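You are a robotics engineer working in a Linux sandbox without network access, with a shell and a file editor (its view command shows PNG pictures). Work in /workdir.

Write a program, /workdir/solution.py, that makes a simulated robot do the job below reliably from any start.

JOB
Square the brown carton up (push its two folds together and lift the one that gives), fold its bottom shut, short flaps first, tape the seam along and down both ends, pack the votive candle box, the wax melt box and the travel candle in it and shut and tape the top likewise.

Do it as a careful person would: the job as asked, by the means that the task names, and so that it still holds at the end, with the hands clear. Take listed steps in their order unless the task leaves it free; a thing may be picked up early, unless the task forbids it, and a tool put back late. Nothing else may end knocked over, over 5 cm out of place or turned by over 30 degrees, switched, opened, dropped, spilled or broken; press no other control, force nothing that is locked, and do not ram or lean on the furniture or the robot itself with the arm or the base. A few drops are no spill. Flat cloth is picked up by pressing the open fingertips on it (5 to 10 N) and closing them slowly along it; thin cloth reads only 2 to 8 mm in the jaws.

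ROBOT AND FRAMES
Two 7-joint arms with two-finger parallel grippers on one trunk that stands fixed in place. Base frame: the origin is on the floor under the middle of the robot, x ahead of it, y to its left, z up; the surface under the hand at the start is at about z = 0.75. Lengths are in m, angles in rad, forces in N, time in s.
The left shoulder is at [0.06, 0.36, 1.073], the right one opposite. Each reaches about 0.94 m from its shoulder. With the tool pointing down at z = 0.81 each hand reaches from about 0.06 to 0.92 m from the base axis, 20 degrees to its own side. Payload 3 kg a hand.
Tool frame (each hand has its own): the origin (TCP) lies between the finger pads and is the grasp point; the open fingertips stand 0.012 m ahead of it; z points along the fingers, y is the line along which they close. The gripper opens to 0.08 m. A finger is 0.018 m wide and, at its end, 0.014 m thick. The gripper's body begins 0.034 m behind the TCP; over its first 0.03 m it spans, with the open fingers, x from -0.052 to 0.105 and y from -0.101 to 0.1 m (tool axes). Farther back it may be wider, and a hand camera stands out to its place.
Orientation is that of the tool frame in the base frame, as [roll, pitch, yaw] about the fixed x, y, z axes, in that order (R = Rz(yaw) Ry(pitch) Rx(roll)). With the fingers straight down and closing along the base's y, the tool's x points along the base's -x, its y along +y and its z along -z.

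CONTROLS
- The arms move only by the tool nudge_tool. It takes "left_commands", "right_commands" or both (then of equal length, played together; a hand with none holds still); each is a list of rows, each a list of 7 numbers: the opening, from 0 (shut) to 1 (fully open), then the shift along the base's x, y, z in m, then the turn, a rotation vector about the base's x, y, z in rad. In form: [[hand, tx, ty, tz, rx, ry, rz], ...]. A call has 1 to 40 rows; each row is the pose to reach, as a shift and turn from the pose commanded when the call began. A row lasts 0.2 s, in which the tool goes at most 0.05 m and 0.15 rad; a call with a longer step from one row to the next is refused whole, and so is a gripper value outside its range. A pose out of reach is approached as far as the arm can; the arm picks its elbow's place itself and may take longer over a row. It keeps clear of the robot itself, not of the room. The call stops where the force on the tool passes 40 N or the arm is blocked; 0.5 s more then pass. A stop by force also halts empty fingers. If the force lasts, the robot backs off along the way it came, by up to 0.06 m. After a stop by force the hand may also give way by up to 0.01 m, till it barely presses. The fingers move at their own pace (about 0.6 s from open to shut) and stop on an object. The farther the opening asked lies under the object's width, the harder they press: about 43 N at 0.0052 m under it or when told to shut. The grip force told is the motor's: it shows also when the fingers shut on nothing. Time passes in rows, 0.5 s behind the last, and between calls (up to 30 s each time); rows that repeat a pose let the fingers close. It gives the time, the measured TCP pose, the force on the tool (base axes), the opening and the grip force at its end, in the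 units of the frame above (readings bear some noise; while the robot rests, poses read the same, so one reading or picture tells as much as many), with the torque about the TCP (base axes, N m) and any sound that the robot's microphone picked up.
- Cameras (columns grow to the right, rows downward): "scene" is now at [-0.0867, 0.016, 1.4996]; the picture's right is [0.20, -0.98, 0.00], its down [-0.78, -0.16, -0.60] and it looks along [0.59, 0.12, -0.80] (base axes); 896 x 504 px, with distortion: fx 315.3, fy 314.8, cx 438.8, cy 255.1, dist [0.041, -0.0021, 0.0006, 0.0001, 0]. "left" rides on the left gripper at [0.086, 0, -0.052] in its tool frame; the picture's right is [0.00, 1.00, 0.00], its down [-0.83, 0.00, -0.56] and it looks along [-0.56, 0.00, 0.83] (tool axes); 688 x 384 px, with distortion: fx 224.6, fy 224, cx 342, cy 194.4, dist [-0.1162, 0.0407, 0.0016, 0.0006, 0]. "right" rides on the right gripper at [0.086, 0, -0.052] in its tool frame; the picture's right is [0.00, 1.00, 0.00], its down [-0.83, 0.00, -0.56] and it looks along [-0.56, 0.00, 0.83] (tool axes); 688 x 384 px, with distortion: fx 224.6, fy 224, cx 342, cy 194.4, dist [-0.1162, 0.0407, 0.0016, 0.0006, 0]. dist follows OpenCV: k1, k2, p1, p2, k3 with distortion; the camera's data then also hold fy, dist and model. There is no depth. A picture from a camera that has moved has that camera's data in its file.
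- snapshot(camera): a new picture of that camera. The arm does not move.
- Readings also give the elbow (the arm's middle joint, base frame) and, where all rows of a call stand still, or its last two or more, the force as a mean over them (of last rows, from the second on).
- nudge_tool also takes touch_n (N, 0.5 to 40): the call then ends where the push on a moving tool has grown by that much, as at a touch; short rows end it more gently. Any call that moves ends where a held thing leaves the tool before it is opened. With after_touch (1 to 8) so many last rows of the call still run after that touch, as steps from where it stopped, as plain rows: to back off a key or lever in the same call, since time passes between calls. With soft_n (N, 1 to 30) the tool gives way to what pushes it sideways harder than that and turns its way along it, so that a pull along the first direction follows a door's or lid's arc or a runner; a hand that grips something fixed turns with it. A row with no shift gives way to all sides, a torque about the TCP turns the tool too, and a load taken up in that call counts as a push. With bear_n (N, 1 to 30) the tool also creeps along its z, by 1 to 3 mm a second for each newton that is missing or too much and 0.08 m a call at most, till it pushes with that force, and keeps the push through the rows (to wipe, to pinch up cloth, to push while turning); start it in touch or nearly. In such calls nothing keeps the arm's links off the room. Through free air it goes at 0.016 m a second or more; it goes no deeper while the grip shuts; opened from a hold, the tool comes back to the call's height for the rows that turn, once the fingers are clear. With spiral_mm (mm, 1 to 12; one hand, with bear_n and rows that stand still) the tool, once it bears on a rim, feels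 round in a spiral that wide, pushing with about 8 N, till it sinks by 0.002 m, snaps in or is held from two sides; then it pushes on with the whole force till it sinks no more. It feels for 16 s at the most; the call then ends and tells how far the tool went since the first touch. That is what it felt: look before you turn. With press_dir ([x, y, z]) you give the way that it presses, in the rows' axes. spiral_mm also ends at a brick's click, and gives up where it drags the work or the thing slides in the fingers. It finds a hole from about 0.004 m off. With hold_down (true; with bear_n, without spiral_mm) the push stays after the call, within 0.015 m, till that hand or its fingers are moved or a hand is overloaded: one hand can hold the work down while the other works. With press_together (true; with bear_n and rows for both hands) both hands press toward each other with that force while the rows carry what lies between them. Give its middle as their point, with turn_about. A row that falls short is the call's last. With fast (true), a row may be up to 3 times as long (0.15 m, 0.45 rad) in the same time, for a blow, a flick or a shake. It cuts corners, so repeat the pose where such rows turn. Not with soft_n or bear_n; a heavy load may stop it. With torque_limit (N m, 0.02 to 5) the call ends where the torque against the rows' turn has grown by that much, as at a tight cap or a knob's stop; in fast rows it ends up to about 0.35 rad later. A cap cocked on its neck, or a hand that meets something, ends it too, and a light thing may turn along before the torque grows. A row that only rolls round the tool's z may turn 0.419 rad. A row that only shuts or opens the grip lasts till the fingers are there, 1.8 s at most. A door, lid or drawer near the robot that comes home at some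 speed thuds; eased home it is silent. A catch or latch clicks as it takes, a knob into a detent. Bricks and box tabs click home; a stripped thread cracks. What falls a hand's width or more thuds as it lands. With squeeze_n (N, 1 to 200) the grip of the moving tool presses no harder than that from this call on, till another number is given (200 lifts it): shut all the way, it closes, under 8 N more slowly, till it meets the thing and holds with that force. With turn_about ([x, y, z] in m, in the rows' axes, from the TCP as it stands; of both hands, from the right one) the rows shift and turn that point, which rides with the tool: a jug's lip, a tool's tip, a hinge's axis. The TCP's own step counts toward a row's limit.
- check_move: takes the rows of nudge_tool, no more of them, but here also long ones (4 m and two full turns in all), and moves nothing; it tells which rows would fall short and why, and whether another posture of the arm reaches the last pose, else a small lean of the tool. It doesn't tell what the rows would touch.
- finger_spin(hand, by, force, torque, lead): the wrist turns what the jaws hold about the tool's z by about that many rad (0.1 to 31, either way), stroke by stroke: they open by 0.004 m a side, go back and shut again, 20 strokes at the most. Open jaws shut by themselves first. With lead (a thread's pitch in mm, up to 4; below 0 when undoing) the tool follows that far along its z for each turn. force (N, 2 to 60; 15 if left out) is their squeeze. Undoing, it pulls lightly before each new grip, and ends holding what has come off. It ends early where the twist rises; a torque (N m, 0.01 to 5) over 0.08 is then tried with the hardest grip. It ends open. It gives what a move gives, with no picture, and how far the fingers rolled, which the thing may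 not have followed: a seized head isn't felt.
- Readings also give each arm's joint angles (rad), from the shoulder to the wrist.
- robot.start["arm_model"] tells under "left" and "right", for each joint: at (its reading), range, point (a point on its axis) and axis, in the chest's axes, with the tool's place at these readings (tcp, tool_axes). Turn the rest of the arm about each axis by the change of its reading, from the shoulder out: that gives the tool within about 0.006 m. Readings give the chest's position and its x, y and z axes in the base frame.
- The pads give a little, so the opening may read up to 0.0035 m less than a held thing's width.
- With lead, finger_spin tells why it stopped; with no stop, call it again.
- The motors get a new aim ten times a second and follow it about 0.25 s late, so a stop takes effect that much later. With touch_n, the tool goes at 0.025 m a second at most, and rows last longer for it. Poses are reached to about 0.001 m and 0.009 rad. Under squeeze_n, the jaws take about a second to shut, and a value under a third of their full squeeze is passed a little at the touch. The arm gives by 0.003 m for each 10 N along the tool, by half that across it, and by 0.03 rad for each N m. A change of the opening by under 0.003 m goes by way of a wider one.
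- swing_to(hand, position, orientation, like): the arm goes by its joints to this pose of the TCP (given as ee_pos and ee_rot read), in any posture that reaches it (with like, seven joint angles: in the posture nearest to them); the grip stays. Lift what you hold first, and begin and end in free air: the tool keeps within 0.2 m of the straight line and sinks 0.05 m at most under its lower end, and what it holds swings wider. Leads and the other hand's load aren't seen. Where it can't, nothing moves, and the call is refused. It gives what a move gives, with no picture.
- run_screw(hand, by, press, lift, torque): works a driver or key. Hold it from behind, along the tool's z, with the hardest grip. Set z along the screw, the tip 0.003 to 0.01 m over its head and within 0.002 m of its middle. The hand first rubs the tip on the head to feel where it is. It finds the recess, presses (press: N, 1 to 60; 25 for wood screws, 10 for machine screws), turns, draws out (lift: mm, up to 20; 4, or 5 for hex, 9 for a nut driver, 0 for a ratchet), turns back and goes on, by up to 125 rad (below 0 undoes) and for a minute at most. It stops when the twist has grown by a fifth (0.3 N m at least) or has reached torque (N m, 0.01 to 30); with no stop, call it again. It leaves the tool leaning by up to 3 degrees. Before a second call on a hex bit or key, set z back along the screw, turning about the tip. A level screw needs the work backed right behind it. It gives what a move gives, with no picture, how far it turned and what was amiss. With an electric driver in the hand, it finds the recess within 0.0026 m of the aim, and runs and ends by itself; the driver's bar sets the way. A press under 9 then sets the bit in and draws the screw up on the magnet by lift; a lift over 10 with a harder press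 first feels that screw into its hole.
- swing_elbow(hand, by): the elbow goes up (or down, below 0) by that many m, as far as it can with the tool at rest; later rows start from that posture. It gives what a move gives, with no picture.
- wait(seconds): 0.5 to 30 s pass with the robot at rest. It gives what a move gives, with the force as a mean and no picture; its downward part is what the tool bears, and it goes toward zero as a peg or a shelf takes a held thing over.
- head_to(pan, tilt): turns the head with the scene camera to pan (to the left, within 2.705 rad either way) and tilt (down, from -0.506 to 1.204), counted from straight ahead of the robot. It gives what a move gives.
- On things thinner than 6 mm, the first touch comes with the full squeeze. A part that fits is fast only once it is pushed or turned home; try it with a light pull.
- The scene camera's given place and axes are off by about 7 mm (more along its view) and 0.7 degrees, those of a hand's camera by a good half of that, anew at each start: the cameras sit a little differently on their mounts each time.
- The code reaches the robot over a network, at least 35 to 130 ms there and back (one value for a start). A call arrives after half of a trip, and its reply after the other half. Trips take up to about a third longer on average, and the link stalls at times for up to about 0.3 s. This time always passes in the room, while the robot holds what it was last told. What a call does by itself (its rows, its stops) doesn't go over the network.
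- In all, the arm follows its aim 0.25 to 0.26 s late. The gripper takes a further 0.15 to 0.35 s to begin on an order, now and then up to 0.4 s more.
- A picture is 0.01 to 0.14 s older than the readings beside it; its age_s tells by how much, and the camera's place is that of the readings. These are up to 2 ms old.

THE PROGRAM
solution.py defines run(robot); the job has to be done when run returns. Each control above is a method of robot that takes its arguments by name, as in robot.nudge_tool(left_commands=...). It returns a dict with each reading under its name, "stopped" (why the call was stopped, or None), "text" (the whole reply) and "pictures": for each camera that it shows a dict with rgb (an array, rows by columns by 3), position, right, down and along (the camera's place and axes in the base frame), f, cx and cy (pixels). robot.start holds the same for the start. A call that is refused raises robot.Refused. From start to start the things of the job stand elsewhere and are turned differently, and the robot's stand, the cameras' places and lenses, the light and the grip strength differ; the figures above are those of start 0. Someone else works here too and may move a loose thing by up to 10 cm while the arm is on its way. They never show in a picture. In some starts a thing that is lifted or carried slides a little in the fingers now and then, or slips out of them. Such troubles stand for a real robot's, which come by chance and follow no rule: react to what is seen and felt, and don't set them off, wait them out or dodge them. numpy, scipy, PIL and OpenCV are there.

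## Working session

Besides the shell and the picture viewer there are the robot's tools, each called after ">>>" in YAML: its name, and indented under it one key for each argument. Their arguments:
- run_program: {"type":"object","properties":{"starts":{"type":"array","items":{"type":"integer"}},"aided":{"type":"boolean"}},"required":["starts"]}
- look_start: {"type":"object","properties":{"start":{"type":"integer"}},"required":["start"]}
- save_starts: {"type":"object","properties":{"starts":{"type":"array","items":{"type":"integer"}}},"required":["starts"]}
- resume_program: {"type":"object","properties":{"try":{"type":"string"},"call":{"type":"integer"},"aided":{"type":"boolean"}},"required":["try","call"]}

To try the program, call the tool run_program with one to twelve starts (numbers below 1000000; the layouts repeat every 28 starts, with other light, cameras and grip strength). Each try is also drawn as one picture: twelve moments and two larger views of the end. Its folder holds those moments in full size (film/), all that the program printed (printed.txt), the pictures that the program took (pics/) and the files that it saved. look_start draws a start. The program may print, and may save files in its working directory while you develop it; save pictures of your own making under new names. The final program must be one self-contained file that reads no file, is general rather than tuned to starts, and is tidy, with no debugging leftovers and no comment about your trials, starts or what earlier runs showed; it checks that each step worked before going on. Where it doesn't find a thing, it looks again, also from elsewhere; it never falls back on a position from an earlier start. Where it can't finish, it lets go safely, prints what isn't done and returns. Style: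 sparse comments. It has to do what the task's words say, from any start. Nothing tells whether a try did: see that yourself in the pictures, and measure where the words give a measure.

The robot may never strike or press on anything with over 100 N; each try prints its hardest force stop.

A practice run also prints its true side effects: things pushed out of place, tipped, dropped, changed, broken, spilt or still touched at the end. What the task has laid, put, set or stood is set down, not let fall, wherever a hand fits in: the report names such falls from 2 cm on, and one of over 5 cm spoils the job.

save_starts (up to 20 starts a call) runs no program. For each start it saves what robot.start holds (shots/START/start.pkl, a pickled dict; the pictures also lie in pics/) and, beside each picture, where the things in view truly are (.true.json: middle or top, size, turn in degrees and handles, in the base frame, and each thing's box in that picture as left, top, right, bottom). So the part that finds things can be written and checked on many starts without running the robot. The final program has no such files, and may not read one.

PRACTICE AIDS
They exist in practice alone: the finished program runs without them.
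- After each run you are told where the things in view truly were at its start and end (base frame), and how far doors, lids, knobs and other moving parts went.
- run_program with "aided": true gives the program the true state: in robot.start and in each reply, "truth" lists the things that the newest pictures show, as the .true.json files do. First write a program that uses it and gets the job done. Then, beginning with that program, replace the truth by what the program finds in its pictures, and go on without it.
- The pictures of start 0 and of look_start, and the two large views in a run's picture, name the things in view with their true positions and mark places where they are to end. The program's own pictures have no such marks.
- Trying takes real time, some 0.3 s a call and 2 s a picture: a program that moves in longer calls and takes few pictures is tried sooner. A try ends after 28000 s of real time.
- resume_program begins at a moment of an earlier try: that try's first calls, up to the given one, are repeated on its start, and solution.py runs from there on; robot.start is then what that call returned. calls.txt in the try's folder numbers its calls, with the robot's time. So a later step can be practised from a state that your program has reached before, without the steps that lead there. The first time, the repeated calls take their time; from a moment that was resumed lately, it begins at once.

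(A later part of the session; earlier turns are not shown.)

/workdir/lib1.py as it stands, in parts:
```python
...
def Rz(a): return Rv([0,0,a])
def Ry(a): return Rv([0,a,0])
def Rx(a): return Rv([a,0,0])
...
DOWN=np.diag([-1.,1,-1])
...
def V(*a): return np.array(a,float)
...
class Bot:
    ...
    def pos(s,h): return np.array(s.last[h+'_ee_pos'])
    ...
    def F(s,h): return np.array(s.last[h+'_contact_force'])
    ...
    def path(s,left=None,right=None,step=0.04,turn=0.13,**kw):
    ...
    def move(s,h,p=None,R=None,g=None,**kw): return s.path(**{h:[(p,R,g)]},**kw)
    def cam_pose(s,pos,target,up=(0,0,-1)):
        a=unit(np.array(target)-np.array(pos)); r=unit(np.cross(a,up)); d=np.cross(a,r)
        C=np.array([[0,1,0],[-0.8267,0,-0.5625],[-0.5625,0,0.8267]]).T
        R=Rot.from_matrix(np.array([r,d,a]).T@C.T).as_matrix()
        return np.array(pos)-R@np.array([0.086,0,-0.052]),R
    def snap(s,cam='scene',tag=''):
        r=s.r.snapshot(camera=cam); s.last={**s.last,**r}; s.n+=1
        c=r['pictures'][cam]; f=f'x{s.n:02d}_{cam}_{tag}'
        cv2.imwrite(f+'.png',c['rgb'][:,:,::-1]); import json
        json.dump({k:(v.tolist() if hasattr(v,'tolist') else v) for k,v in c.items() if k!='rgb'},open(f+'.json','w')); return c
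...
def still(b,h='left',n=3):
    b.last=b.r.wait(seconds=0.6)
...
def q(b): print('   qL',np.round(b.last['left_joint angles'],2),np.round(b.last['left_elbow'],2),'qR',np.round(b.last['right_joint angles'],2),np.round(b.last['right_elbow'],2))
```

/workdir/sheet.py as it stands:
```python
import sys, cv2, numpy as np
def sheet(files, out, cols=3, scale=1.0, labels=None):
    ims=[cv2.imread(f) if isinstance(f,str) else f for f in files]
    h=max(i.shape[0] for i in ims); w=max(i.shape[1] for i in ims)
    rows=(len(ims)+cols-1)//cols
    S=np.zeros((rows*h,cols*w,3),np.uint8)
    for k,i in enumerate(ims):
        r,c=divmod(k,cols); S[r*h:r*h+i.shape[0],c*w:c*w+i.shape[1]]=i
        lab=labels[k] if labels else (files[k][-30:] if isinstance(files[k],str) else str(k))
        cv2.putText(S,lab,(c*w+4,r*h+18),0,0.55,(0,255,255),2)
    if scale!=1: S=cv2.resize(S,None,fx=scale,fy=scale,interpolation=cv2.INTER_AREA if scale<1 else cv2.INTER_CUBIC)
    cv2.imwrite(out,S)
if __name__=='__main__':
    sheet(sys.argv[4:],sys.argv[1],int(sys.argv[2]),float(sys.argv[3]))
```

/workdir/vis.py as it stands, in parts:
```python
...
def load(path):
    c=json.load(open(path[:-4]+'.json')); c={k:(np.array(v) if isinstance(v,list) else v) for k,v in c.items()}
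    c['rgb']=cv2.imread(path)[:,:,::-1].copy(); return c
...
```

View /workdir/v/a.png

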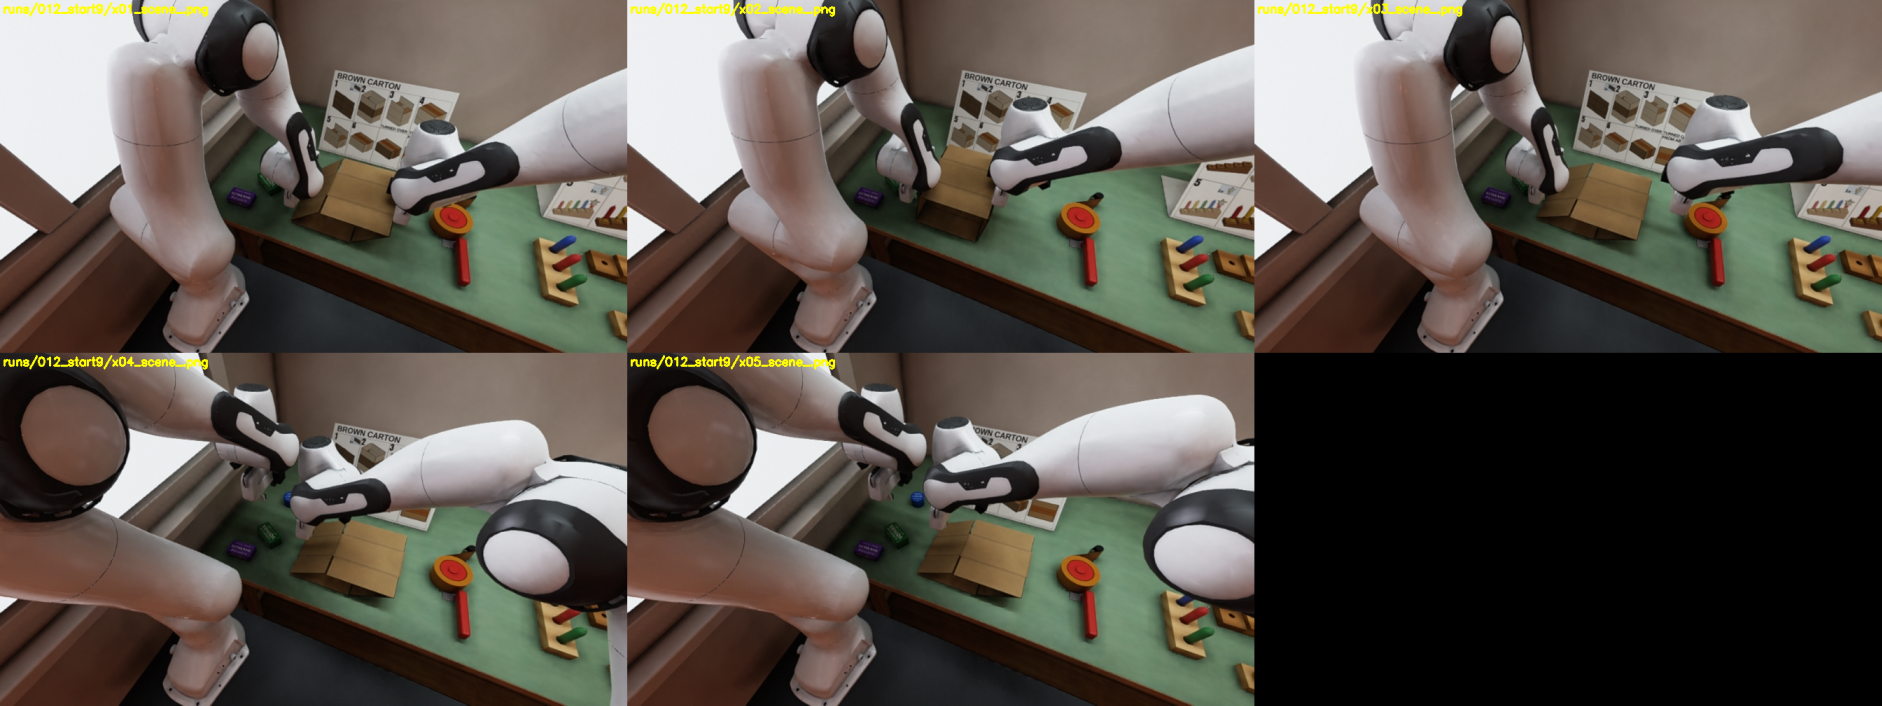

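```bash
cd /workdir; ls; cat lib1.py; cat last.sh; cat kin.py; cat vis.py
```

```text
kin.py
last.sh
lib0.py
lib1.py
pics
runs
sheet.py
shots
solution.py
start0
v
vis.py
import numpy as np, cv2
from scipy.spatial.transform import Rotation as Rot
np.set_printoptions(precision=4,suppress=True,linewidth=160)
D=np.pi/180
def Rv(w): return Rot.from_rotvec(np.array(w,float)).as_matrix()
def Rz(a): return Rv([0,0,a])
def Ry(a): return Rv([0,a,0])
def Rx(a): return Rv([a,0,0])
def logR(R): return Rot.from_matrix(R).as_rotvec()
DOWN=np.diag([-1.,1,-1])
X,Y,Z=np.eye(3)
def V(*a): return np.array(a,float)
def unit(v):
    v=np.asarray(v,float); return v/np.linalg.norm(v)
def aim(z,x):
    z=unit(z); x=unit(np.asarray(x,float)-z*(z@np.asarray(x,float))); return np.array([x,np.cross(z,x),z]).T
def tip(p,R): return np.asarray(p,float)-0.012*R[:,2]
class Bot:
    def __init__(s,robot):
        s.r=robot; s.last=robot.start; s.n=0
        s.p={};s.R={};s.g={}
        for h in('left','right'):
            s.sync(h); s.g[h]=min(1,s.last[h+'_grip_width']/0.08)
            if s.last[h+'_grip_force']>5: s.g[h]=0
    def pos(s,h): return np.array(s.last[h+'_ee_pos'])
    def rot(s,h): return Rot.from_euler('xyz',s.last[h+'_ee_rot']).as_matrix()
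    def F(s,h): return np.array(s.last[h+'_contact_force'])
    def sync(s,h):
        s.p[h]=s.pos(h); s.R[h]=s.rot(h)
    def path(s,left=None,right=None,step=0.04,turn=0.13,**kw):
        P={h:w for h,w in(('left',left),('right',right)) if w is not None}
        cur={h:(s.p[h],s.R[h],s.g[h]) for h in P}; rows={h:[] for h in P}
        for k in range(max(len(w) for w in P.values())):
            nx={}; n=1
            for h,w in P.items():
                q=list(w[min(k,len(w)-1)])+[None]*3
                nx[h]=tuple(cur[h][i] if q[i] is None else (np.array(q[i],float) if i<2 else q[i]) for i in range(3))
                n=max(n,np.linalg.norm(nx[h][0]-cur[h][0])/step,np.linalg.norm(logR(nx[h][1]@cur[h][1].T))/turn)
            n=int(np.ceil(n-1e-6))
            for h in P:
                a,b=cur[h],nx[h]; w=logR(b[1]@a[1].T)
                rows[h]+=[(a[0]+(b[0]-a[0])*i/n,Rv(w*i/n)@a[1],b[2]) for i in range(1,n+1)]
            cur=nx
        N=len(next(iter(rows.values())))
        for i in range(0,N,40):
            cmd={h+'_commands':[[float(g),*map(float,p-s.p[h]),*map(float,logR(R@s.R[h].T))] for p,R,g in rows[h][i:i+40]] for h in P}
            s.last=s.r.nudge_tool(**cmd,**kw); bad=False
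            for h in P:
                s.p[h],s.R[h],s.g[h]=rows[h][i:i+40][-1]
                e=np.linalg.norm(s.pos(h)-s.p[h]); a=np.linalg.norm(logR(s.rot(h)@s.R[h].T))
                if s.last['stopped'] or e>0.012 or a>0.1 or 'bear_n' in kw:
                    print('  STOP',h,str(s.last['stopped'])[8:75],round(e,3),round(a,2),s.pos(h),s.F(h)); s.sync(h); bad=True
            extra=[l[:150] for l in s.last['text'].split('\n') if l.split(':')[0].split('_')[0] not in('t','left','right','chest position','chest axes','head pan, tilt','stops so far') and 'joints allow' not in l and 'so far' not in l and not l.startswith('stopped')]
            if extra: print('  TEXT',extra)
            if bad: break
        return s.last
    def move(s,h,p=None,R=None,g=None,**kw): return s.path(**{h:[(p,R,g)]},**kw)
    def cam_pose(s,pos,target,up=(0,0,-1)):
        a=unit(np.array(target)-np.array(pos)); r=unit(np.cross(a,up)); d=np.cross(a,r)
        C=np.array([[0,1,0],[-0.8267,0,-0.5625],[-0.5625,0,0.8267]]).T
        R=Rot.from_matrix(np.array([r,d,a]).T@C.T).as_matrix()
        return np.array(pos)-R@np.array([0.086,0,-0.052]),R
    def snap(s,cam='scene',tag=''):
        r=s.r.snapshot(camera=cam); s.last={**s.last,**r}; s.n+=1
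        c=r['pictures'][cam]; f=f'x{s.n:02d}_{cam}_{tag}'
        cv2.imwrite(f+'.png',c['rgb'][:,:,::-1]); import json
        json.dump({k:(v.tolist() if hasattr(v,'tolist') else v) for k,v in c.items() if k!='rgb'},open(f+'.json','w')); return c
    def T(s): return {t['name']:t for t in s.last.get('truth',[])}
    def say(s,tag=''):
        T=s.T(); o=[]
        for n,t in T.items():
            if n=='brown carton': o.append(f"carton {t['centre']} yaw {t['yaw']} tilt {t['tilt']}")
            elif 'now' in t: o.append(''.join(w[0] if i or w!='back' else 'K' for i,w in enumerate(n.split()[2:]))+f":{t['now']:.1f}")
        print(tag,'FL',s.F('left'),'FR',s.F('right'),' '.join(sorted(o)))

def carry(b,h,p,yaw,q,yaw2):
    def f(a): return Rz((a+np.pi/2)%np.pi-np.pi/2)@DOWN
    b.path(**{h:[([p[0],p[1],0.88],f(yaw),1),(p,)]},step=0.03)
    b.move(h,g=0,squeeze_n=20)
    b.path(**{h:[(V(*p)+[0,0,0.01],),(V(*q)+[0,0,0.01],f(yaw2)),(V(*q)+[0,0,0.001],)]},step=0.03)
    b.move(h,g=1); b.move(h,V(*q)+[0,0,0.1],squeeze_n=200)

def still(b,h='left',n=3):
    b.last=b.r.wait(seconds=0.6)
def ang(b,*names):
    T=b.T(); return ' '.join(f"{n}:{T['brown carton '+n]['now']}" for n in names if 'brown carton '+n in T)
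def q(b): print('   qL',np.round(b.last['left_joint angles'],2),np.round(b.last['left_elbow'],2),'qR',np.round(b.last['right_joint angles'],2),np.round(b.last['right_elbow'],2))
#!/bin/bash
cd /workdir; d=$(ls -d runs/* | tail -1); echo $d; cut -c1-${W:-260} $d/printed.txt | tail -${N:-80}
f=$(ls $d/x*.png 2>/dev/null); [ -n "$f" ] && python3 sheet.py v/a.png ${1:-3} ${2:-0.7} $f
import numpy as np, pickle
from scipy.spatial.transform import Rotation as Rot
def rot(a,t):
    K=np.array([[0,-a[2],a[1]],[a[2],0,-a[0]],[-a[1],a[0],0]]); return np.eye(3)+np.sin(t)*K+(1-np.cos(t))*K@K
class Arm:
    def __init__(s,m,chest=(0,0,1.073)):
        s.q0=np.array(m['at']); s.lim=np.array(m['range']); s.P=np.array(m['point'])+chest
        s.A=np.array(m['axis']); s.A/=np.linalg.norm(s.A,axis=1)[:,None]; s.tcp=np.array(m['tcp'])+chest; s.R=Rot.from_matrix(np.array(m['tool_axes']).T).as_matrix()
    def fk(s,q):
        R=np.eye(3); t=np.zeros(3); P=[];A=[]
        for i in range(7):
            P.append(R@s.P[i]+t); A.append(R@s.A[i])
            r=rot(s.A[i],q[i]-s.q0[i]); t=t+R@(s.P[i]-r@s.P[i]); R=R@r
        p=R@s.tcp+t; P=np.array(P);A=np.array(A)
        return p,R@s.R,np.vstack([np.cross(A,p-P).T,A.T]),P,A
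import json, cv2, numpy as np
def load(path):
    c=json.load(open(path[:-4]+'.json')); c={k:(np.array(v) if isinstance(v,list) else v) for k,v in c.items()}
    c['rgb']=cv2.imread(path)[:,:,::-1].copy(); return c
def project(c,P):
    P=np.asarray(P,float); d=P-c['position']
    z=d@c['along']; x=d@c['right']/z; y=d@c['down']/z
    k1,k2,p1,p2,k3=c['dist']; r=x*x+y*y; s=1+k1*r+k2*r*r+k3*r**3
    u=x*s+2*p1*x*y+p2*(r+2*x*x); v=y*s+p1*(r+2*y*y)+2*p2*x*y
    out=np.stack([c['f']*u+c['cx'],c['fy']*v+c['cy']],-1)
    out[(z<0.01)|(r>6)]=-1e4
    return out
def rays(c,uv):
    K=np.array([[c['f'],0,c['cx']],[0,c['fy'],c['cy']],[0,0,1.]])
    n=cv2.undistortPointsIter(np.asarray(uv,np.float64).reshape(-1,1,2),K,np.array(c['dist'],float),None,None,(3,50,1e-7)).reshape(-1,2)
    d=n[:,:1]*c['right']+n[:,1:]*c['down']+c['along']
    return d/np.linalg.norm(d,axis=1,keepdims=True)
def onz(c,uv,z):
    d=rays(c,uv); return c['position']+d*((z-c['position'][2])/d[:,2:])
def plane(c,o,a,b,ra,rb,res):
    A=np.arange(ra[0],ra[1],res); B=np.arange(rb[0],rb[1],res)
    P=np.asarray(o)+A[None,:,None]*np.asarray(a)+B[:,None,None]*np.asarray(b)
    m=project(c,P).astype(np.float32)
    return cv2.remap(c['rgb'],m[...,0],m[...,1],cv2.INTER_CUBIC)
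def top(c,z,xr,yr,res,grid=None):
    im=plane(c,[xr[1],yr[1],z],[0,-1,0],[-1,0,0],(0,yr[1]-yr[0]),(0,xr[1]-xr[0]),res)[:,:,::-1].copy()
    if grid:
        ov=im.copy()
        for x in np.arange(np.ceil(xr[0]/grid)*grid,xr[1],grid):
            r=int(round((xr[1]-x)/res)); cv2.line(ov,(0,r),(im.shape[1],r),(255,255,255),1); cv2.putText(im,f'{x:.2f}',(0,r),0,0.35,(0,255,255),1); cv2.putText(ov,f'{x:.2f}',(0,r),0,0.35,(0,255,255),1)
        for y in np.arange(np.ceil(yr[0]/grid)*grid,yr[1],grid):
            r=int(round((yr[1]-y)/res)); cv2.line(ov,(r,0),(r,im.shape[0]),(255,255,255),1); cv2.putText(im,f'{y:.2f}',(r,im.shape[0]-3),0,0.35,(0,255,255),1); cv2.putText(ov,f'{y:.2f}',(r,im.shape[0]-3),0,0.35,(0,255,255),1)
        im=cv2.addWeighted(im,0.75,ov,0.25,0)
    return im
def tri(obs):
    A=np.zeros((3,3));b=np.zeros(3)
    for c,uv in obs:
        d=rays(c,[uv])[0]; M=np.eye(3)-np.outer(d,d); A+=M; b+=M@c['position']
    return np.linalg.solve(A,b)
```

```bash
cd /workdir; diff lib1.py solution.py | head -150; ls runs; cat runs/012*/calls.txt | cut -c1-200 | tail -50
```

```text
87a88,118
> def run(robot):
>     b=Bot(robot); b.g['left']=b.g['right']=0.7
>     b.snap('scene')
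>     def s(t): print(t,b.pos('right')[1:],b.pos('left')[1:],b.F('right'),b.F('left'),ang(b,'left wall','right wall'),b.T().get('brown carton',{}).get('centre'),b.T().get('brown carton',{}).get('tilt'))
>     s('start'); yA=0.2615
>     for a in (55,65,75,85):
>         t=a*D
>         yl=yA+0.052-0.05/np.tan(t)+0.004/np.sin(t)
>         b.path(left=[([0.44,yl,0.7635],)],right=[([0.44,yA-0.2-0.14*np.cos(t)-0.004*np.sin(t)-0.009+0.002,0.754+0.14*np.sin(t)+0.003],)],step=0.004); still(b)
>         s(f'arc {a}')
>     b.snap('scene')
>     for k in range(4):
>         b.move('right',b.p['right']+[0,-0.025,-0.003*k],step=0.005); still(b); s('back')
>     b.move('right',b.p['right']+[0,-0.02,0.05]); s('free'); b.snap('scene')
>     T=b.T(); t=T['brown carton left wall']['now']*D; piv=V(*T['brown carton left wall']['pivot'])
>     yA=piv[1]+0.14*np.cos(t)
>     b.move('left',[0.44,yA+0.052-0.05/np.tan(t)+0.004/np.sin(t)+0.002,0.7635],step=0.005)
>     def top(t): return V(0.44,yA-0.14-0.14*np.cos(t),0.758+0.14*np.sin(t)+0.012)
>     b.path(right=[(b.p['right']*[1,1,0]+[0,0,0.94],),(top(t)*[1,1,0]+[0,0,0.94],),(top(t)+[0,0,0.002],)],step=0.02)
>     b.move('right',top(t)-[0,0,0.002],step=0.002); still(b); s('on top')
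>     for a in (75,90,105,120):
>         if a*D<t+0.05: continue
>         ts=np.linspace(t,a*D,8)[1:]; t=a*D
>         b.path(left=[([0.44,yA+0.052-0.05/np.tan(u)+0.004/np.sin(u)+(0 if a<80 else 0.02),0.7635+(0 if a<80 else 0.05)],) for u in ts],right=[(top(u)-[0,0,0.002],) for u in ts],step=0.01); still(b); s(f'top {a}')
>         if a==75: b.path(left=[([0.44,0.36,0.85],),([0.44,0.38,0.98],)])
>         if a==75: break
>     for a in (90,105,120):
>         ts=np.linspace(t,a*D,8)[1:]; t=a*D
>         b.path(right=[(top(u)-[0,0,0.002],) for u in ts],step=0.01); still(b); s(f'top {a}')
>     b.snap('scene')
>     b.move('right',b.p['right']+[0,-0.02,0.05],step=0.005); still(b); s('free'); b.snap('scene')
003_start9
004_start9
005_start9
006_start9
007_start9
008_start9
009_start9
010_start8
011_start9
012_start9
11 14.1 s wait
12 15.1 s nudge_tool
13 16.3 s wait
14 17.3 s nudge_tool
15 18.5 s wait
16 19.6 s nudge_tool
17 20.8 s wait
18 22.0 s nudge_tool
19 23.2 s wait
20 25.0 s nudge_tool
21 26.2 s wait
22 29.2 s nudge_tool
23 30.4 s wait
24 30.4 s snapshot
25 32.1 s nudge_tool
26 33.3 s wait
27 35.3 s nudge_tool
28 36.5 s wait
29 38.6 s nudge_tool
30 39.8 s wait
31 41.8 s nudge_tool
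32 43.0 s wait
33 43.1 s snapshot
34 44.8 s nudge_tool
35 46.0 s wait
36 47.7 s nudge_tool
37 48.9 s wait
38 50.7 s nudge_tool
39 51.9 s wait
40 53.7 s nudge_tool
41 54.9 s wait
42 55.9 s nudge_tool
43 56.0 s snapshot
44 58.1 s nudge_tool
45 61.3 s nudge_tool
46 62.3 s nudge_tool
47 63.5 s wait
48 66.9 s nudge_tool
49 68.0 s wait
50 70.0 s nudge_tool
51 72.0 s nudge_tool
52 73.2 s wait
53 75.2 s nudge_tool
54 76.4 s wait
55 78.4 s nudge_tool
56 79.6 s wait
57 79.7 s snapshot
58 82.5 s nudge_tool
59 83.7 s wait
60 83.8 s snapshot
```

View /workdir/start0/pics/000_scene.png

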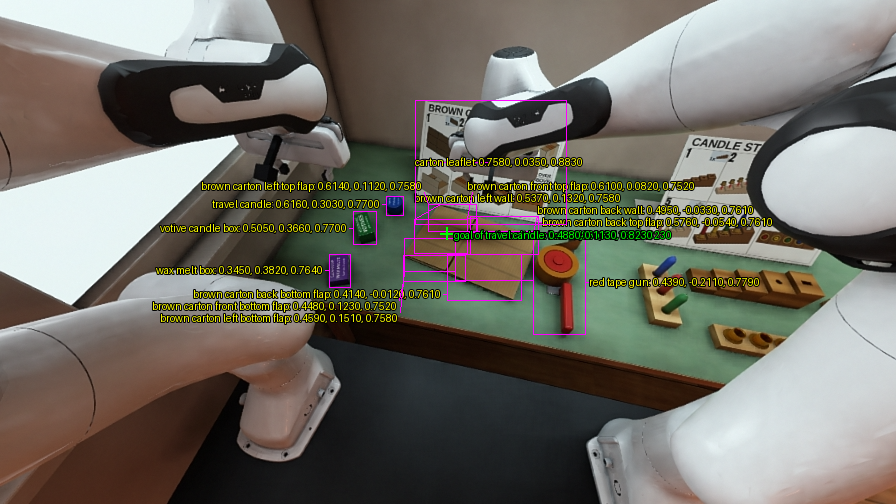

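```bash
cd /workdir; ls shots/9 shots/9/pics; python3 - <<'E'
import json
t=json.load(open('shots/9/pics/000_scene.true.json')) if __import__('os').path.exists('shots/9/pics/000_scene.true.json') else None
for x in (t if isinstance(t,list) else t.get('things',t)): print(json.dumps(x)[:520])
E
ls runs/012*; cat runs/012*/printed.txt | cut -c1-220
```

```text
shots/9:
pics
start.pkl

shots/9/pics:
000_left.json
000_left.png
000_left.true.json
000_right.json
000_right.png
000_right.true.json
000_scene.json
000_scene.png
000_scene.true.json
{"name": "brown carton", "centre": [0.44, 0.16, 0.752], "size": [0.2, 0.096, 0.004], "yaw": -90.0, "tilt": 0, "foot_top_z": [0.75, 0.753]}
{"name": "votive candle box", "centre": [0.43, 0.395, 0.77], "size": [0.09, 0.046, 0.04], "yaw": 58.0, "tilt": 0, "foot_top_z": [0.75, 0.79], "box": [367, 241, 403, 281]}
{"name": "brown carton inside", "top": [0.398, 0.16, 0.823], "size": [0.188, 0.128], "yaw": -90.0}
{"name": "wax melt box", "centre": [0.338, 0.453, 0.764], "size": [0.085, 0.05, 0.028], "yaw": 93.0, "tilt": 0, "foot_top_z": [0.75, 0.778], "box": [323, 267, 367, 299]}
{"name": "travel candle", "centre": [0.626, 0.402, 0.77], "size": [0.056, 0.056, 0.04], "yaw": 110.0, "tilt": 0, "foot_top_z": [0.75, 0.79], "box": [404, 198, 425, 221]}
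{"name": "brown carton back wall", "centre": [0.44, 0.02, 0.761], "moves": "turns", "axis": [-1.0, 0.0, 0.0], "pivot": [0.44, -0.08, 0.759], "now": 178.0, "shut_open": [90.0, 0.0], "box": [485, 278, 583, 341]}
{"name": "brown carton back top flap", "centre": [0.524, 0.02, 0.761], "handles": [[0.551, 0.02, 0.761]], "moves": "turns", "axis": [0.0, 1.0, 0.0], "pivot": [0.488, 0.02, 0.761], "now": 0.0, "shut_open": [90.0, 0.0], "box": [499, 258, 586, 304]}
{"name": "brown carton front top flap", "centre": [0.524, 0.16, 0.752], "handles": [[0.551, 0.16, 0.752]], "moves": "turns", "axis": [0.0, -1.0, 0.0], "pivot": [0.488, 0.16, 0.752], "now": 0.0, "shut_open": [90.0, 0.0], "box": [455, 245, 506, 278]}
{"name": "brown carton left wall", "centre": [0.44, 0.19, 0.758], "moves": "turns", "axis": [-1.0, 0.0, 0.0], "pivot": [0.44, 0.12, 0.759], "now": 2.0, "shut_open": [90.0, 0.0], "box": [429, 264, 497, 309]}
{"name": "brown carton left top flap", "centre": [0.52, 0.19, 0.758], "handles": [[0.547, 0.19, 0.758]], "moves": "turns", "axis": [0.0, 1.0, -0.03], "pivot": [0.484, 0.19, 0.758], "now": 0.0, "shut_open": [90.0, 0.0], "box": [444, 245, 504, 279]}
{"name": "brown carton back bottom flap", "centre": [0.356, 0.02, 0.761], "handles": [[0.329, -0.012, 0.761]], "moves": "turns", "axis": [0.0, -1.0, 0.0], "pivot": [0.392, 0.02, 0.761], "now": 0.0, "shut_open": [90.0, 0.0], "box": [477, 310, 574, 371]}
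{"name": "brown carton front bottom flap", "centre": [0.356, 0.16, 0.752], "handles": [[0.329, 0.192, 0.752]], "moves": "turns", "axis": [0.0, 1.0, 0.0], "pivot": [0.392, 0.16, 0.752], "now": 0.0, "shut_open": [90.0, 0.0], "box": [417, 311, 501, 347]}
{"name": "brown carton left bottom flap", "centre": [0.36, 0.19, 0.758], "handles": [[0.333, 0.168, 0.759]], "moves": "turns", "axis": [0.0, -1.0, 0.03], "pivot": [0.396, 0.19, 0.758], "now": 0.0, "shut_open": [90.0, 0.0], "box": [418, 291, 485, 335]}
{"name": "carton leaflet", "centre": [0.769, 0.09, 0.883], "size": [0.42, 0.193, 0.265], "yaw": -90.0, "tilt": 0, "foot_top_z": [0.75, 1.015], "box": [455, 98, 652, 256]}
{"name": "red tape gun", "centre": [0.459, -0.213, 0.779], "size": [0.307, 0.125, 0.058], "yaw": 5.0, "tilt": 0, "foot_top_z": [0.75, 0.808], "handles": [[0.367, -0.238, 0.779]], "box": [613, 275, 683, 410]}
calls.txt
film
film.png
pics
printed.txt
solution.py
x01_scene_.json
x01_scene_.png
x02_scene_.json
x02_scene_.png
x03_scene_.json
x03_scene_.png
x04_scene_.json
x04_scene_.png
x05_scene_.json
x05_scene_.png
start [-0.0431  0.8583] [0.2751 0.7631] [ 0.3 -9.2  6.6] [ 0.5 11.2 -0.4] left wall:46.4 [0.44, 0.165, 0.752] 0
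arc 55 [-0.0285  0.8694] [0.2805 0.7643] [ 0.6 -5.6  1.1] [-0.2  5.9  2.1] left wall:52.3 [0.439, 0.168, 0.752] 0
arc 65 [-0.008   0.8818] [0.2917 0.767 ] [-0.2 -7.   0.6] [-0.2  6.5  9. ] left wall:61.9 [0.439, 0.169, 0.752] 0
arc 75 [0.0132 0.8912] [0.3026 0.7676] [ 0.  -9.9  4.5] [ 0.1 10.1  9.4] left wall:71.6 [0.439, 0.169, 0.752] 0
arc 85 [0.0378 0.896 ] [0.3133 0.768 ] [-0.8 -9.   5.3] [-0.6 13.9  9.9] left wall:82.1 [0.439, 0.169, 0.752] 0
back [0.0149 0.8949] [0.3094 0.7639] [-0.3 -2.4  0.8] [-0.7  2.2 -1. ] left wall:69.1 [0.439, 0.173, 0.755] 2
back [-0.0088  0.8927] [0.3093 0.7638] [-0.3 -0.5 -0.7] [ 0.7 -0.2 -0.3] left wall:33.5 [0.438, 0.197, 0.752] 0
back [-0.0341  0.8864] [0.3092 0.7638] [-0.1 -0.2  0.2] [-0.7 -0.6  0.4] left wall:33.5 [0.438, 0.197, 0.752] 0
back [-0.0585  0.8771] [0.3093 0.7638] [ 0.1 -0.5 -0.5] [-0.9 -1.1 -0.1] left wall:33.5 [0.438, 0.197, 0.752] 0
free [-0.0782  0.9274] [0.3093 0.7637] [-0.1  1.1 -0.2] [-0.6 -0.3 -0.2] left wall:33.5 [0.438, 0.197, 0.752] 0
on top [0.0433 0.8433] [0.2791 0.764 ] [-0.1  1.2  0.6] [ 0.1 -0.9  0.1] left wall:29.6 [0.439, 0.169, 0.752] 0
top 75 [0.1229 0.902 ] [0.3359 0.7637] [0.2 0.2 0. ] [-0.2  0.6  0.1] left wall:29.6 [0.439, 0.169, 0.752] 0
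top 90 [0.1588 0.906 ] [0.3769 0.9817] [ 0.1  0.  -0.2] [ 1.  -0.4  0.7] left wall:29.6 [0.439, 0.169, 0.752] 0
top 105 [0.1965 0.9022] [0.3769 0.9817] [ 0.2 -1.1 -0.2] [ 1.  -0.4 -0.4] left wall:29.6 [0.439, 0.169, 0.752] 0
top 120 [0.2293 0.8875] [0.377  0.9817] [-0.1 -0.3  0.3] [-0.9 -1.  -0.3] left wall:29.6 [0.439, 0.169, 0.752] 0
free [0.2097 0.9378] [0.377  0.9817] [0.1 0.1 0. ] [-0.4  0.5  0.5] left wall:29.6 [0.439, 0.169, 0.752] 0
```

```bash
cd /workdir; cat lib1.py > solution.py; cat >> solution.py <<'E'
def run(robot):
    b=Bot(robot)
    T=b.T(); g=T['red tape gun']; yaw=g['yaw']*D; G=Rz(yaw)
    hp=V(*g['handles'][0]); ug=-0.18
    p=hp+G[:,0]*(ug+0.238); R=G@DOWN
    b.path(left=[([0.36,0.33,1.05],)],right=[(p+[0,0,0.12],R,0.7),(p,)],step=0.035)
    b.snap('right','open')
    b.move('right',g=0); still(b); print('grip',b.last['right_grip_width'],b.last['right_grip_force'],b.F('right'))
    b.move('right',p+[0,0,0.15]); still(b); print('lift',b.F('right'),b.last['right_torque'],b.last['right_grip_width'])
    b.snap('right','lift'); b.snap('scene','lift'); print(b.T()['red tape gun'])
    def pose(c,H):
        G=Ry(H*D)@Rx(np.pi/2); return V(*c)+G@V(ug,0.031,0),G@DOWN
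    b.path(right=[pose([0.55,-0.1,0.95],20),pose([0.52,0.02,0.80],60)])
    still(b); print('pose',b.F('right'),b.last['right_torque']); q(b)
    b.move('left',*b.cam_pose([0.45,0.25,0.92],[0.48,0.02,0.77]))
    b.snap('right','up'); b.snap('scene','up'); b.snap('left','up'); print(b.T()['red tape gun'])
    b.move('right',*pose([0.52,0.02,0.765],60),touch_n=3,step=0.004); still(b)
    print('touch',b.pos('right')-pose([0.52,0.02,0.765],60)[0],b.F('right'),b.last['right_torque'])
    b.move('right',b.p['right']-[0,0,0.003],step=0.002); still(b); print('press',b.F('right'),b.last['right_torque'])
    for k in range(4):
        b.move('right',b.p['right']-[0.025,0,0],step=0.005); still(b); print('drag',b.pos('right'),b.F('right'),b.last['right_torque'])
    b.snap('right','drag'); b.snap('scene','drag'); b.snap('left','drag')
    for t in b.last['truth']:
        if 'flap' not in t['name'] and 'wall' not in t['name']: print(t)
E
```

```text
(no output)
```

>>> run_program:
  starts: [9]
  aided: true

```text
start 9: the program ran to its end; ended at 37 s after 29 calls; force stops 0; side effects: pa gun is still touched; picture: runs/013_start9/film.png
truly, at the start (base frame, m): brown carton middle [0.44, 0.16, 0.752], turned -90.0 degrees; votive candle box middle [0.43, 0.395, 0.77], turned 58.0 degrees; brown carton inside top [0.398, 0.16, 0.823], turned -90.0 degrees; wax melt box middle [0.338, 0.453, 0.764], turned 93.0 degrees; travel candle middle [0.626, 0.402, 0.77], turned 110.0 degrees; brown carton back wall middle [0.44, 0.02, 0.761], turned to 178.0 degrees (shut 90.0, open 0.0); brown carton back top flap middle [0.524, 0.02, 0.761], turned to 0.0 degrees (shut 90.0, open 0.0); brown carton front top flap middle [0.524, 0.16, 0.752], turned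 to 0.0 degrees (shut 90.0, open 0.0); brown carton left wall middle [0.44, 0.19, 0.758], turned to 2.0 degrees (shut 90.0, open 0.0); brown carton left top flap middle [0.52, 0.19, 0.758], turned to 0.0 degrees (shut 90.0, open 0.0); brown carton back bottom flap middle [0.356, 0.02, 0.761], turned to 0.0 degrees (shut 90.0, open 0.0); brown carton front bottom flap middle [0.356, 0.16, 0.752], turned to 0.0 degrees (shut 90.0, open 0.0); brown carton left bottom flap middle [0.36, 0.19, 0.758], turned to 0.0 degrees (shut 90.0, open 0.0); carton leaflet middle [0.769, 0.09, 0.883], turned -90.0 degrees; red tape gun middle [0.459, -0.213, 0.779], turned 5.0 degrees
truly, at the end (base frame, m): votive candle box middle [0.43, 0.395, 0.77], turned 58.0 degrees; brown carton inside top [0.398, 0.16, 0.823], turned -90.0 degrees; wax melt box middle [0.338, 0.453, 0.764], turned 93.0 degrees; travel candle middle [0.626, 0.402, 0.77], turned 110.0 degrees; red tape gun middle [0.388, 0.032, 0.918], turned 34.0 degrees; brown carton left wall middle [0.44, 0.19, 0.758], turned to 2.0 degrees (shut 90.0, open 0.0); brown carton left top flap middle [0.52, 0.19, 0.758], turned to 0.0 degrees (shut 90.0, open 0.0); brown carton front top flap middle [0.524, 0.16, 0.752], turned to 0.1 degrees (shut 90.0, open 0.0); brown carton back bottom flap middle [0.356, 0.02, 0.76], turned to 0.0 degrees (shut 90.0, open 0.0); brown carton left bottom flap middle [0.36, 0.19, 0.758], turned to 0.0 degrees (shut 90.0, open 0.0); brown carton front bottom flap middle [0.356, 0.16, 0.752], turned to 0.1 degrees (shut 90.0, open 0.0); brown carton back wall middle [0.44, 0.02, 0.76], turned to 178.0 degrees (shut 90.0, open 0.0); brown carton back top flap middle [0.524, 0.02, 0.76], turned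 to 0.5 degrees (shut 90.0, open 0.0); carton leaflet middle [0.769, 0.09, 0.883], turned -90.0 degrees
truly, parts that move: brown carton back wall turns from 90 (shut) to 0 (open) degrees: 178 at the start, 178 to 178 on the way, 178 at the end; brown carton back top flap turns from 90 (shut) to 0 (open) degrees: 0 at the start, 0 to 0.5 on the way, 0.5 at the end; brown carton front top flap turns from 90 (shut) to 0 (open) degrees: 0 at the start, 0 to 0.1 on the way, 0.1 at the end; brown carton left wall turns from 90 (shut) to 0 (open) degrees: 2 at the start, 2 to 2 on the way, 2 at the end; brown carton left top flap turns from 90 (shut) to 0 (open) degrees: 0 at the start, 0 to 0 on the way, 0 at the end; brown carton back bottom flap turns from 90 (shut) to 0 (open) degrees: 0 at the start, 0 to 0 on the way, 0 at the end; brown carton front bottom flap turns from 90 (shut) to 0 (open) degrees: 0 at the start, 0 to 0.1 on the way, 0.1 at the end; brown carton left bottom flap turns from 90 (shut) to 0 (open) degrees: 0 at the start, 0 to 0 on the way, 0 at the end
grip 0.0219 19.7 [0.4 0.2 0. ]
lift [ 0.4 -0.9 -3.8] [-0.1, 0.19, 0.0] 0.0219
{'name': 'red tape gun', 'centre': [0.458, -0.211, 0.918], 'size': [0.307, 0.125, 0.058], 'yaw': 5.0, 'tilt': 19, 'foot_top_z': [0.842, 0.994], 'handles': [[0.371, -0.236, 0.948]]}
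pose [ 0.1 -0.2 -3.8] [-0.08, 0.22, 0.01]
   qL [-0.02 -0.8   0.12  2.82  0.09  1.12  0.02] [-0.11  0.35  1.35] qR [ 1.15  0.31 -0.72  2.46  2.07  1.54 -0.04] [ 0.17 -0.24  1.36]
{'name': 'red tape gun', 'centre': [0.487, 0.03, 0.954], 'size': [0.307, 0.125, 0.058], 'yaw': 34.0, 'tilt': 106, 'foot_top_z': [0.788, 1.119], 'handles': [[0.428, 0.0, 1.022]]}
  STOP right in row 9 (right hand): the force on the tool changed by as much as  0.002 0.01 [0.4575 0.0191 0.9379] [ 0.  -0.7 -3.7]
touch [ 0.0006 -0.0009  0.0015] [ 0.3  0.1 -1.4] [0.03, 0.03, 0.02]
press [-0.6 -0.2  2.5] [0.13, -0.16, 0.03]
drag [0.4327 0.0198 0.9366] [ 0.  -0.9  2.5] [0.21, -0.32, -0.02]
drag [0.4064 0.0196 0.9366] [1.3 1.3 4. ] [0.19, -0.39, -0.05]
drag [0.3816 0.0194 0.9367] [ 0.5 -0.9  3.3] [0.28, -0.39, -0.01]
drag [0.3571 0.0195 0.9361] [ 0.  -1.2  5. ] [0.3, -0.48, -0.01]
{'name': 'votive candle box', 'centre': [0.43, 0.395, 0.77], 'size': [0.09, 0.046, 0.04], 'yaw': 58.0, 'tilt': 0, 'foot_top_z': [0.75, 0.79]}
{'name': 'brown carton inside', 'top': [0.398, 0.16, 0.823], 'size': [0.188, 0.128], 'yaw': -90.0}
{'name': 'wax melt box', 'centre': [0.338, 0.453, 0.764], 'size': [0.085, 0.05, 0.028], 'yaw': 93.0, 'tilt': 0, 'foot_top_z': [0.75, 0.778]}
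{'name': 'travel candle', 'centre': [0.626, 0.402, 0.77], 'size': [0.056, 0.056, 0.04], 'yaw': 110.0, 'tilt': 0, 'foot_top_z': [0.75, 0.79]}
{'name': 'red tape gun', 'centre': [0.388, 0.032, 0.918], 'size': [0.307, 0.125, 0.058], 'yaw': 34.0, 'tilt': 107, 'foot_top_z': [0.754, 1.082], 'handles': [[0.328, 0.001, 0.984]]}
{'name': 'carton leaflet', 'centre': [0.769, 0.09, 0.883], 'size': [0.42, 0.193, 0.265], 'yaw': -90.0, 'tilt': 0, 'foot_top_z': [0.75, 1.015]}
```

```bash
cd /workdir; N=1 ./last.sh 3 0.75
```

```text
runs/013_start9
{'name': 'carton leaflet', 'centre': [0.769, 0.09, 0.883], 'size': [0.42, 0.193, 0.265], 'yaw': -90.0, 'tilt': 0, 'foot_top_z': [0.75, 1.015]}
```

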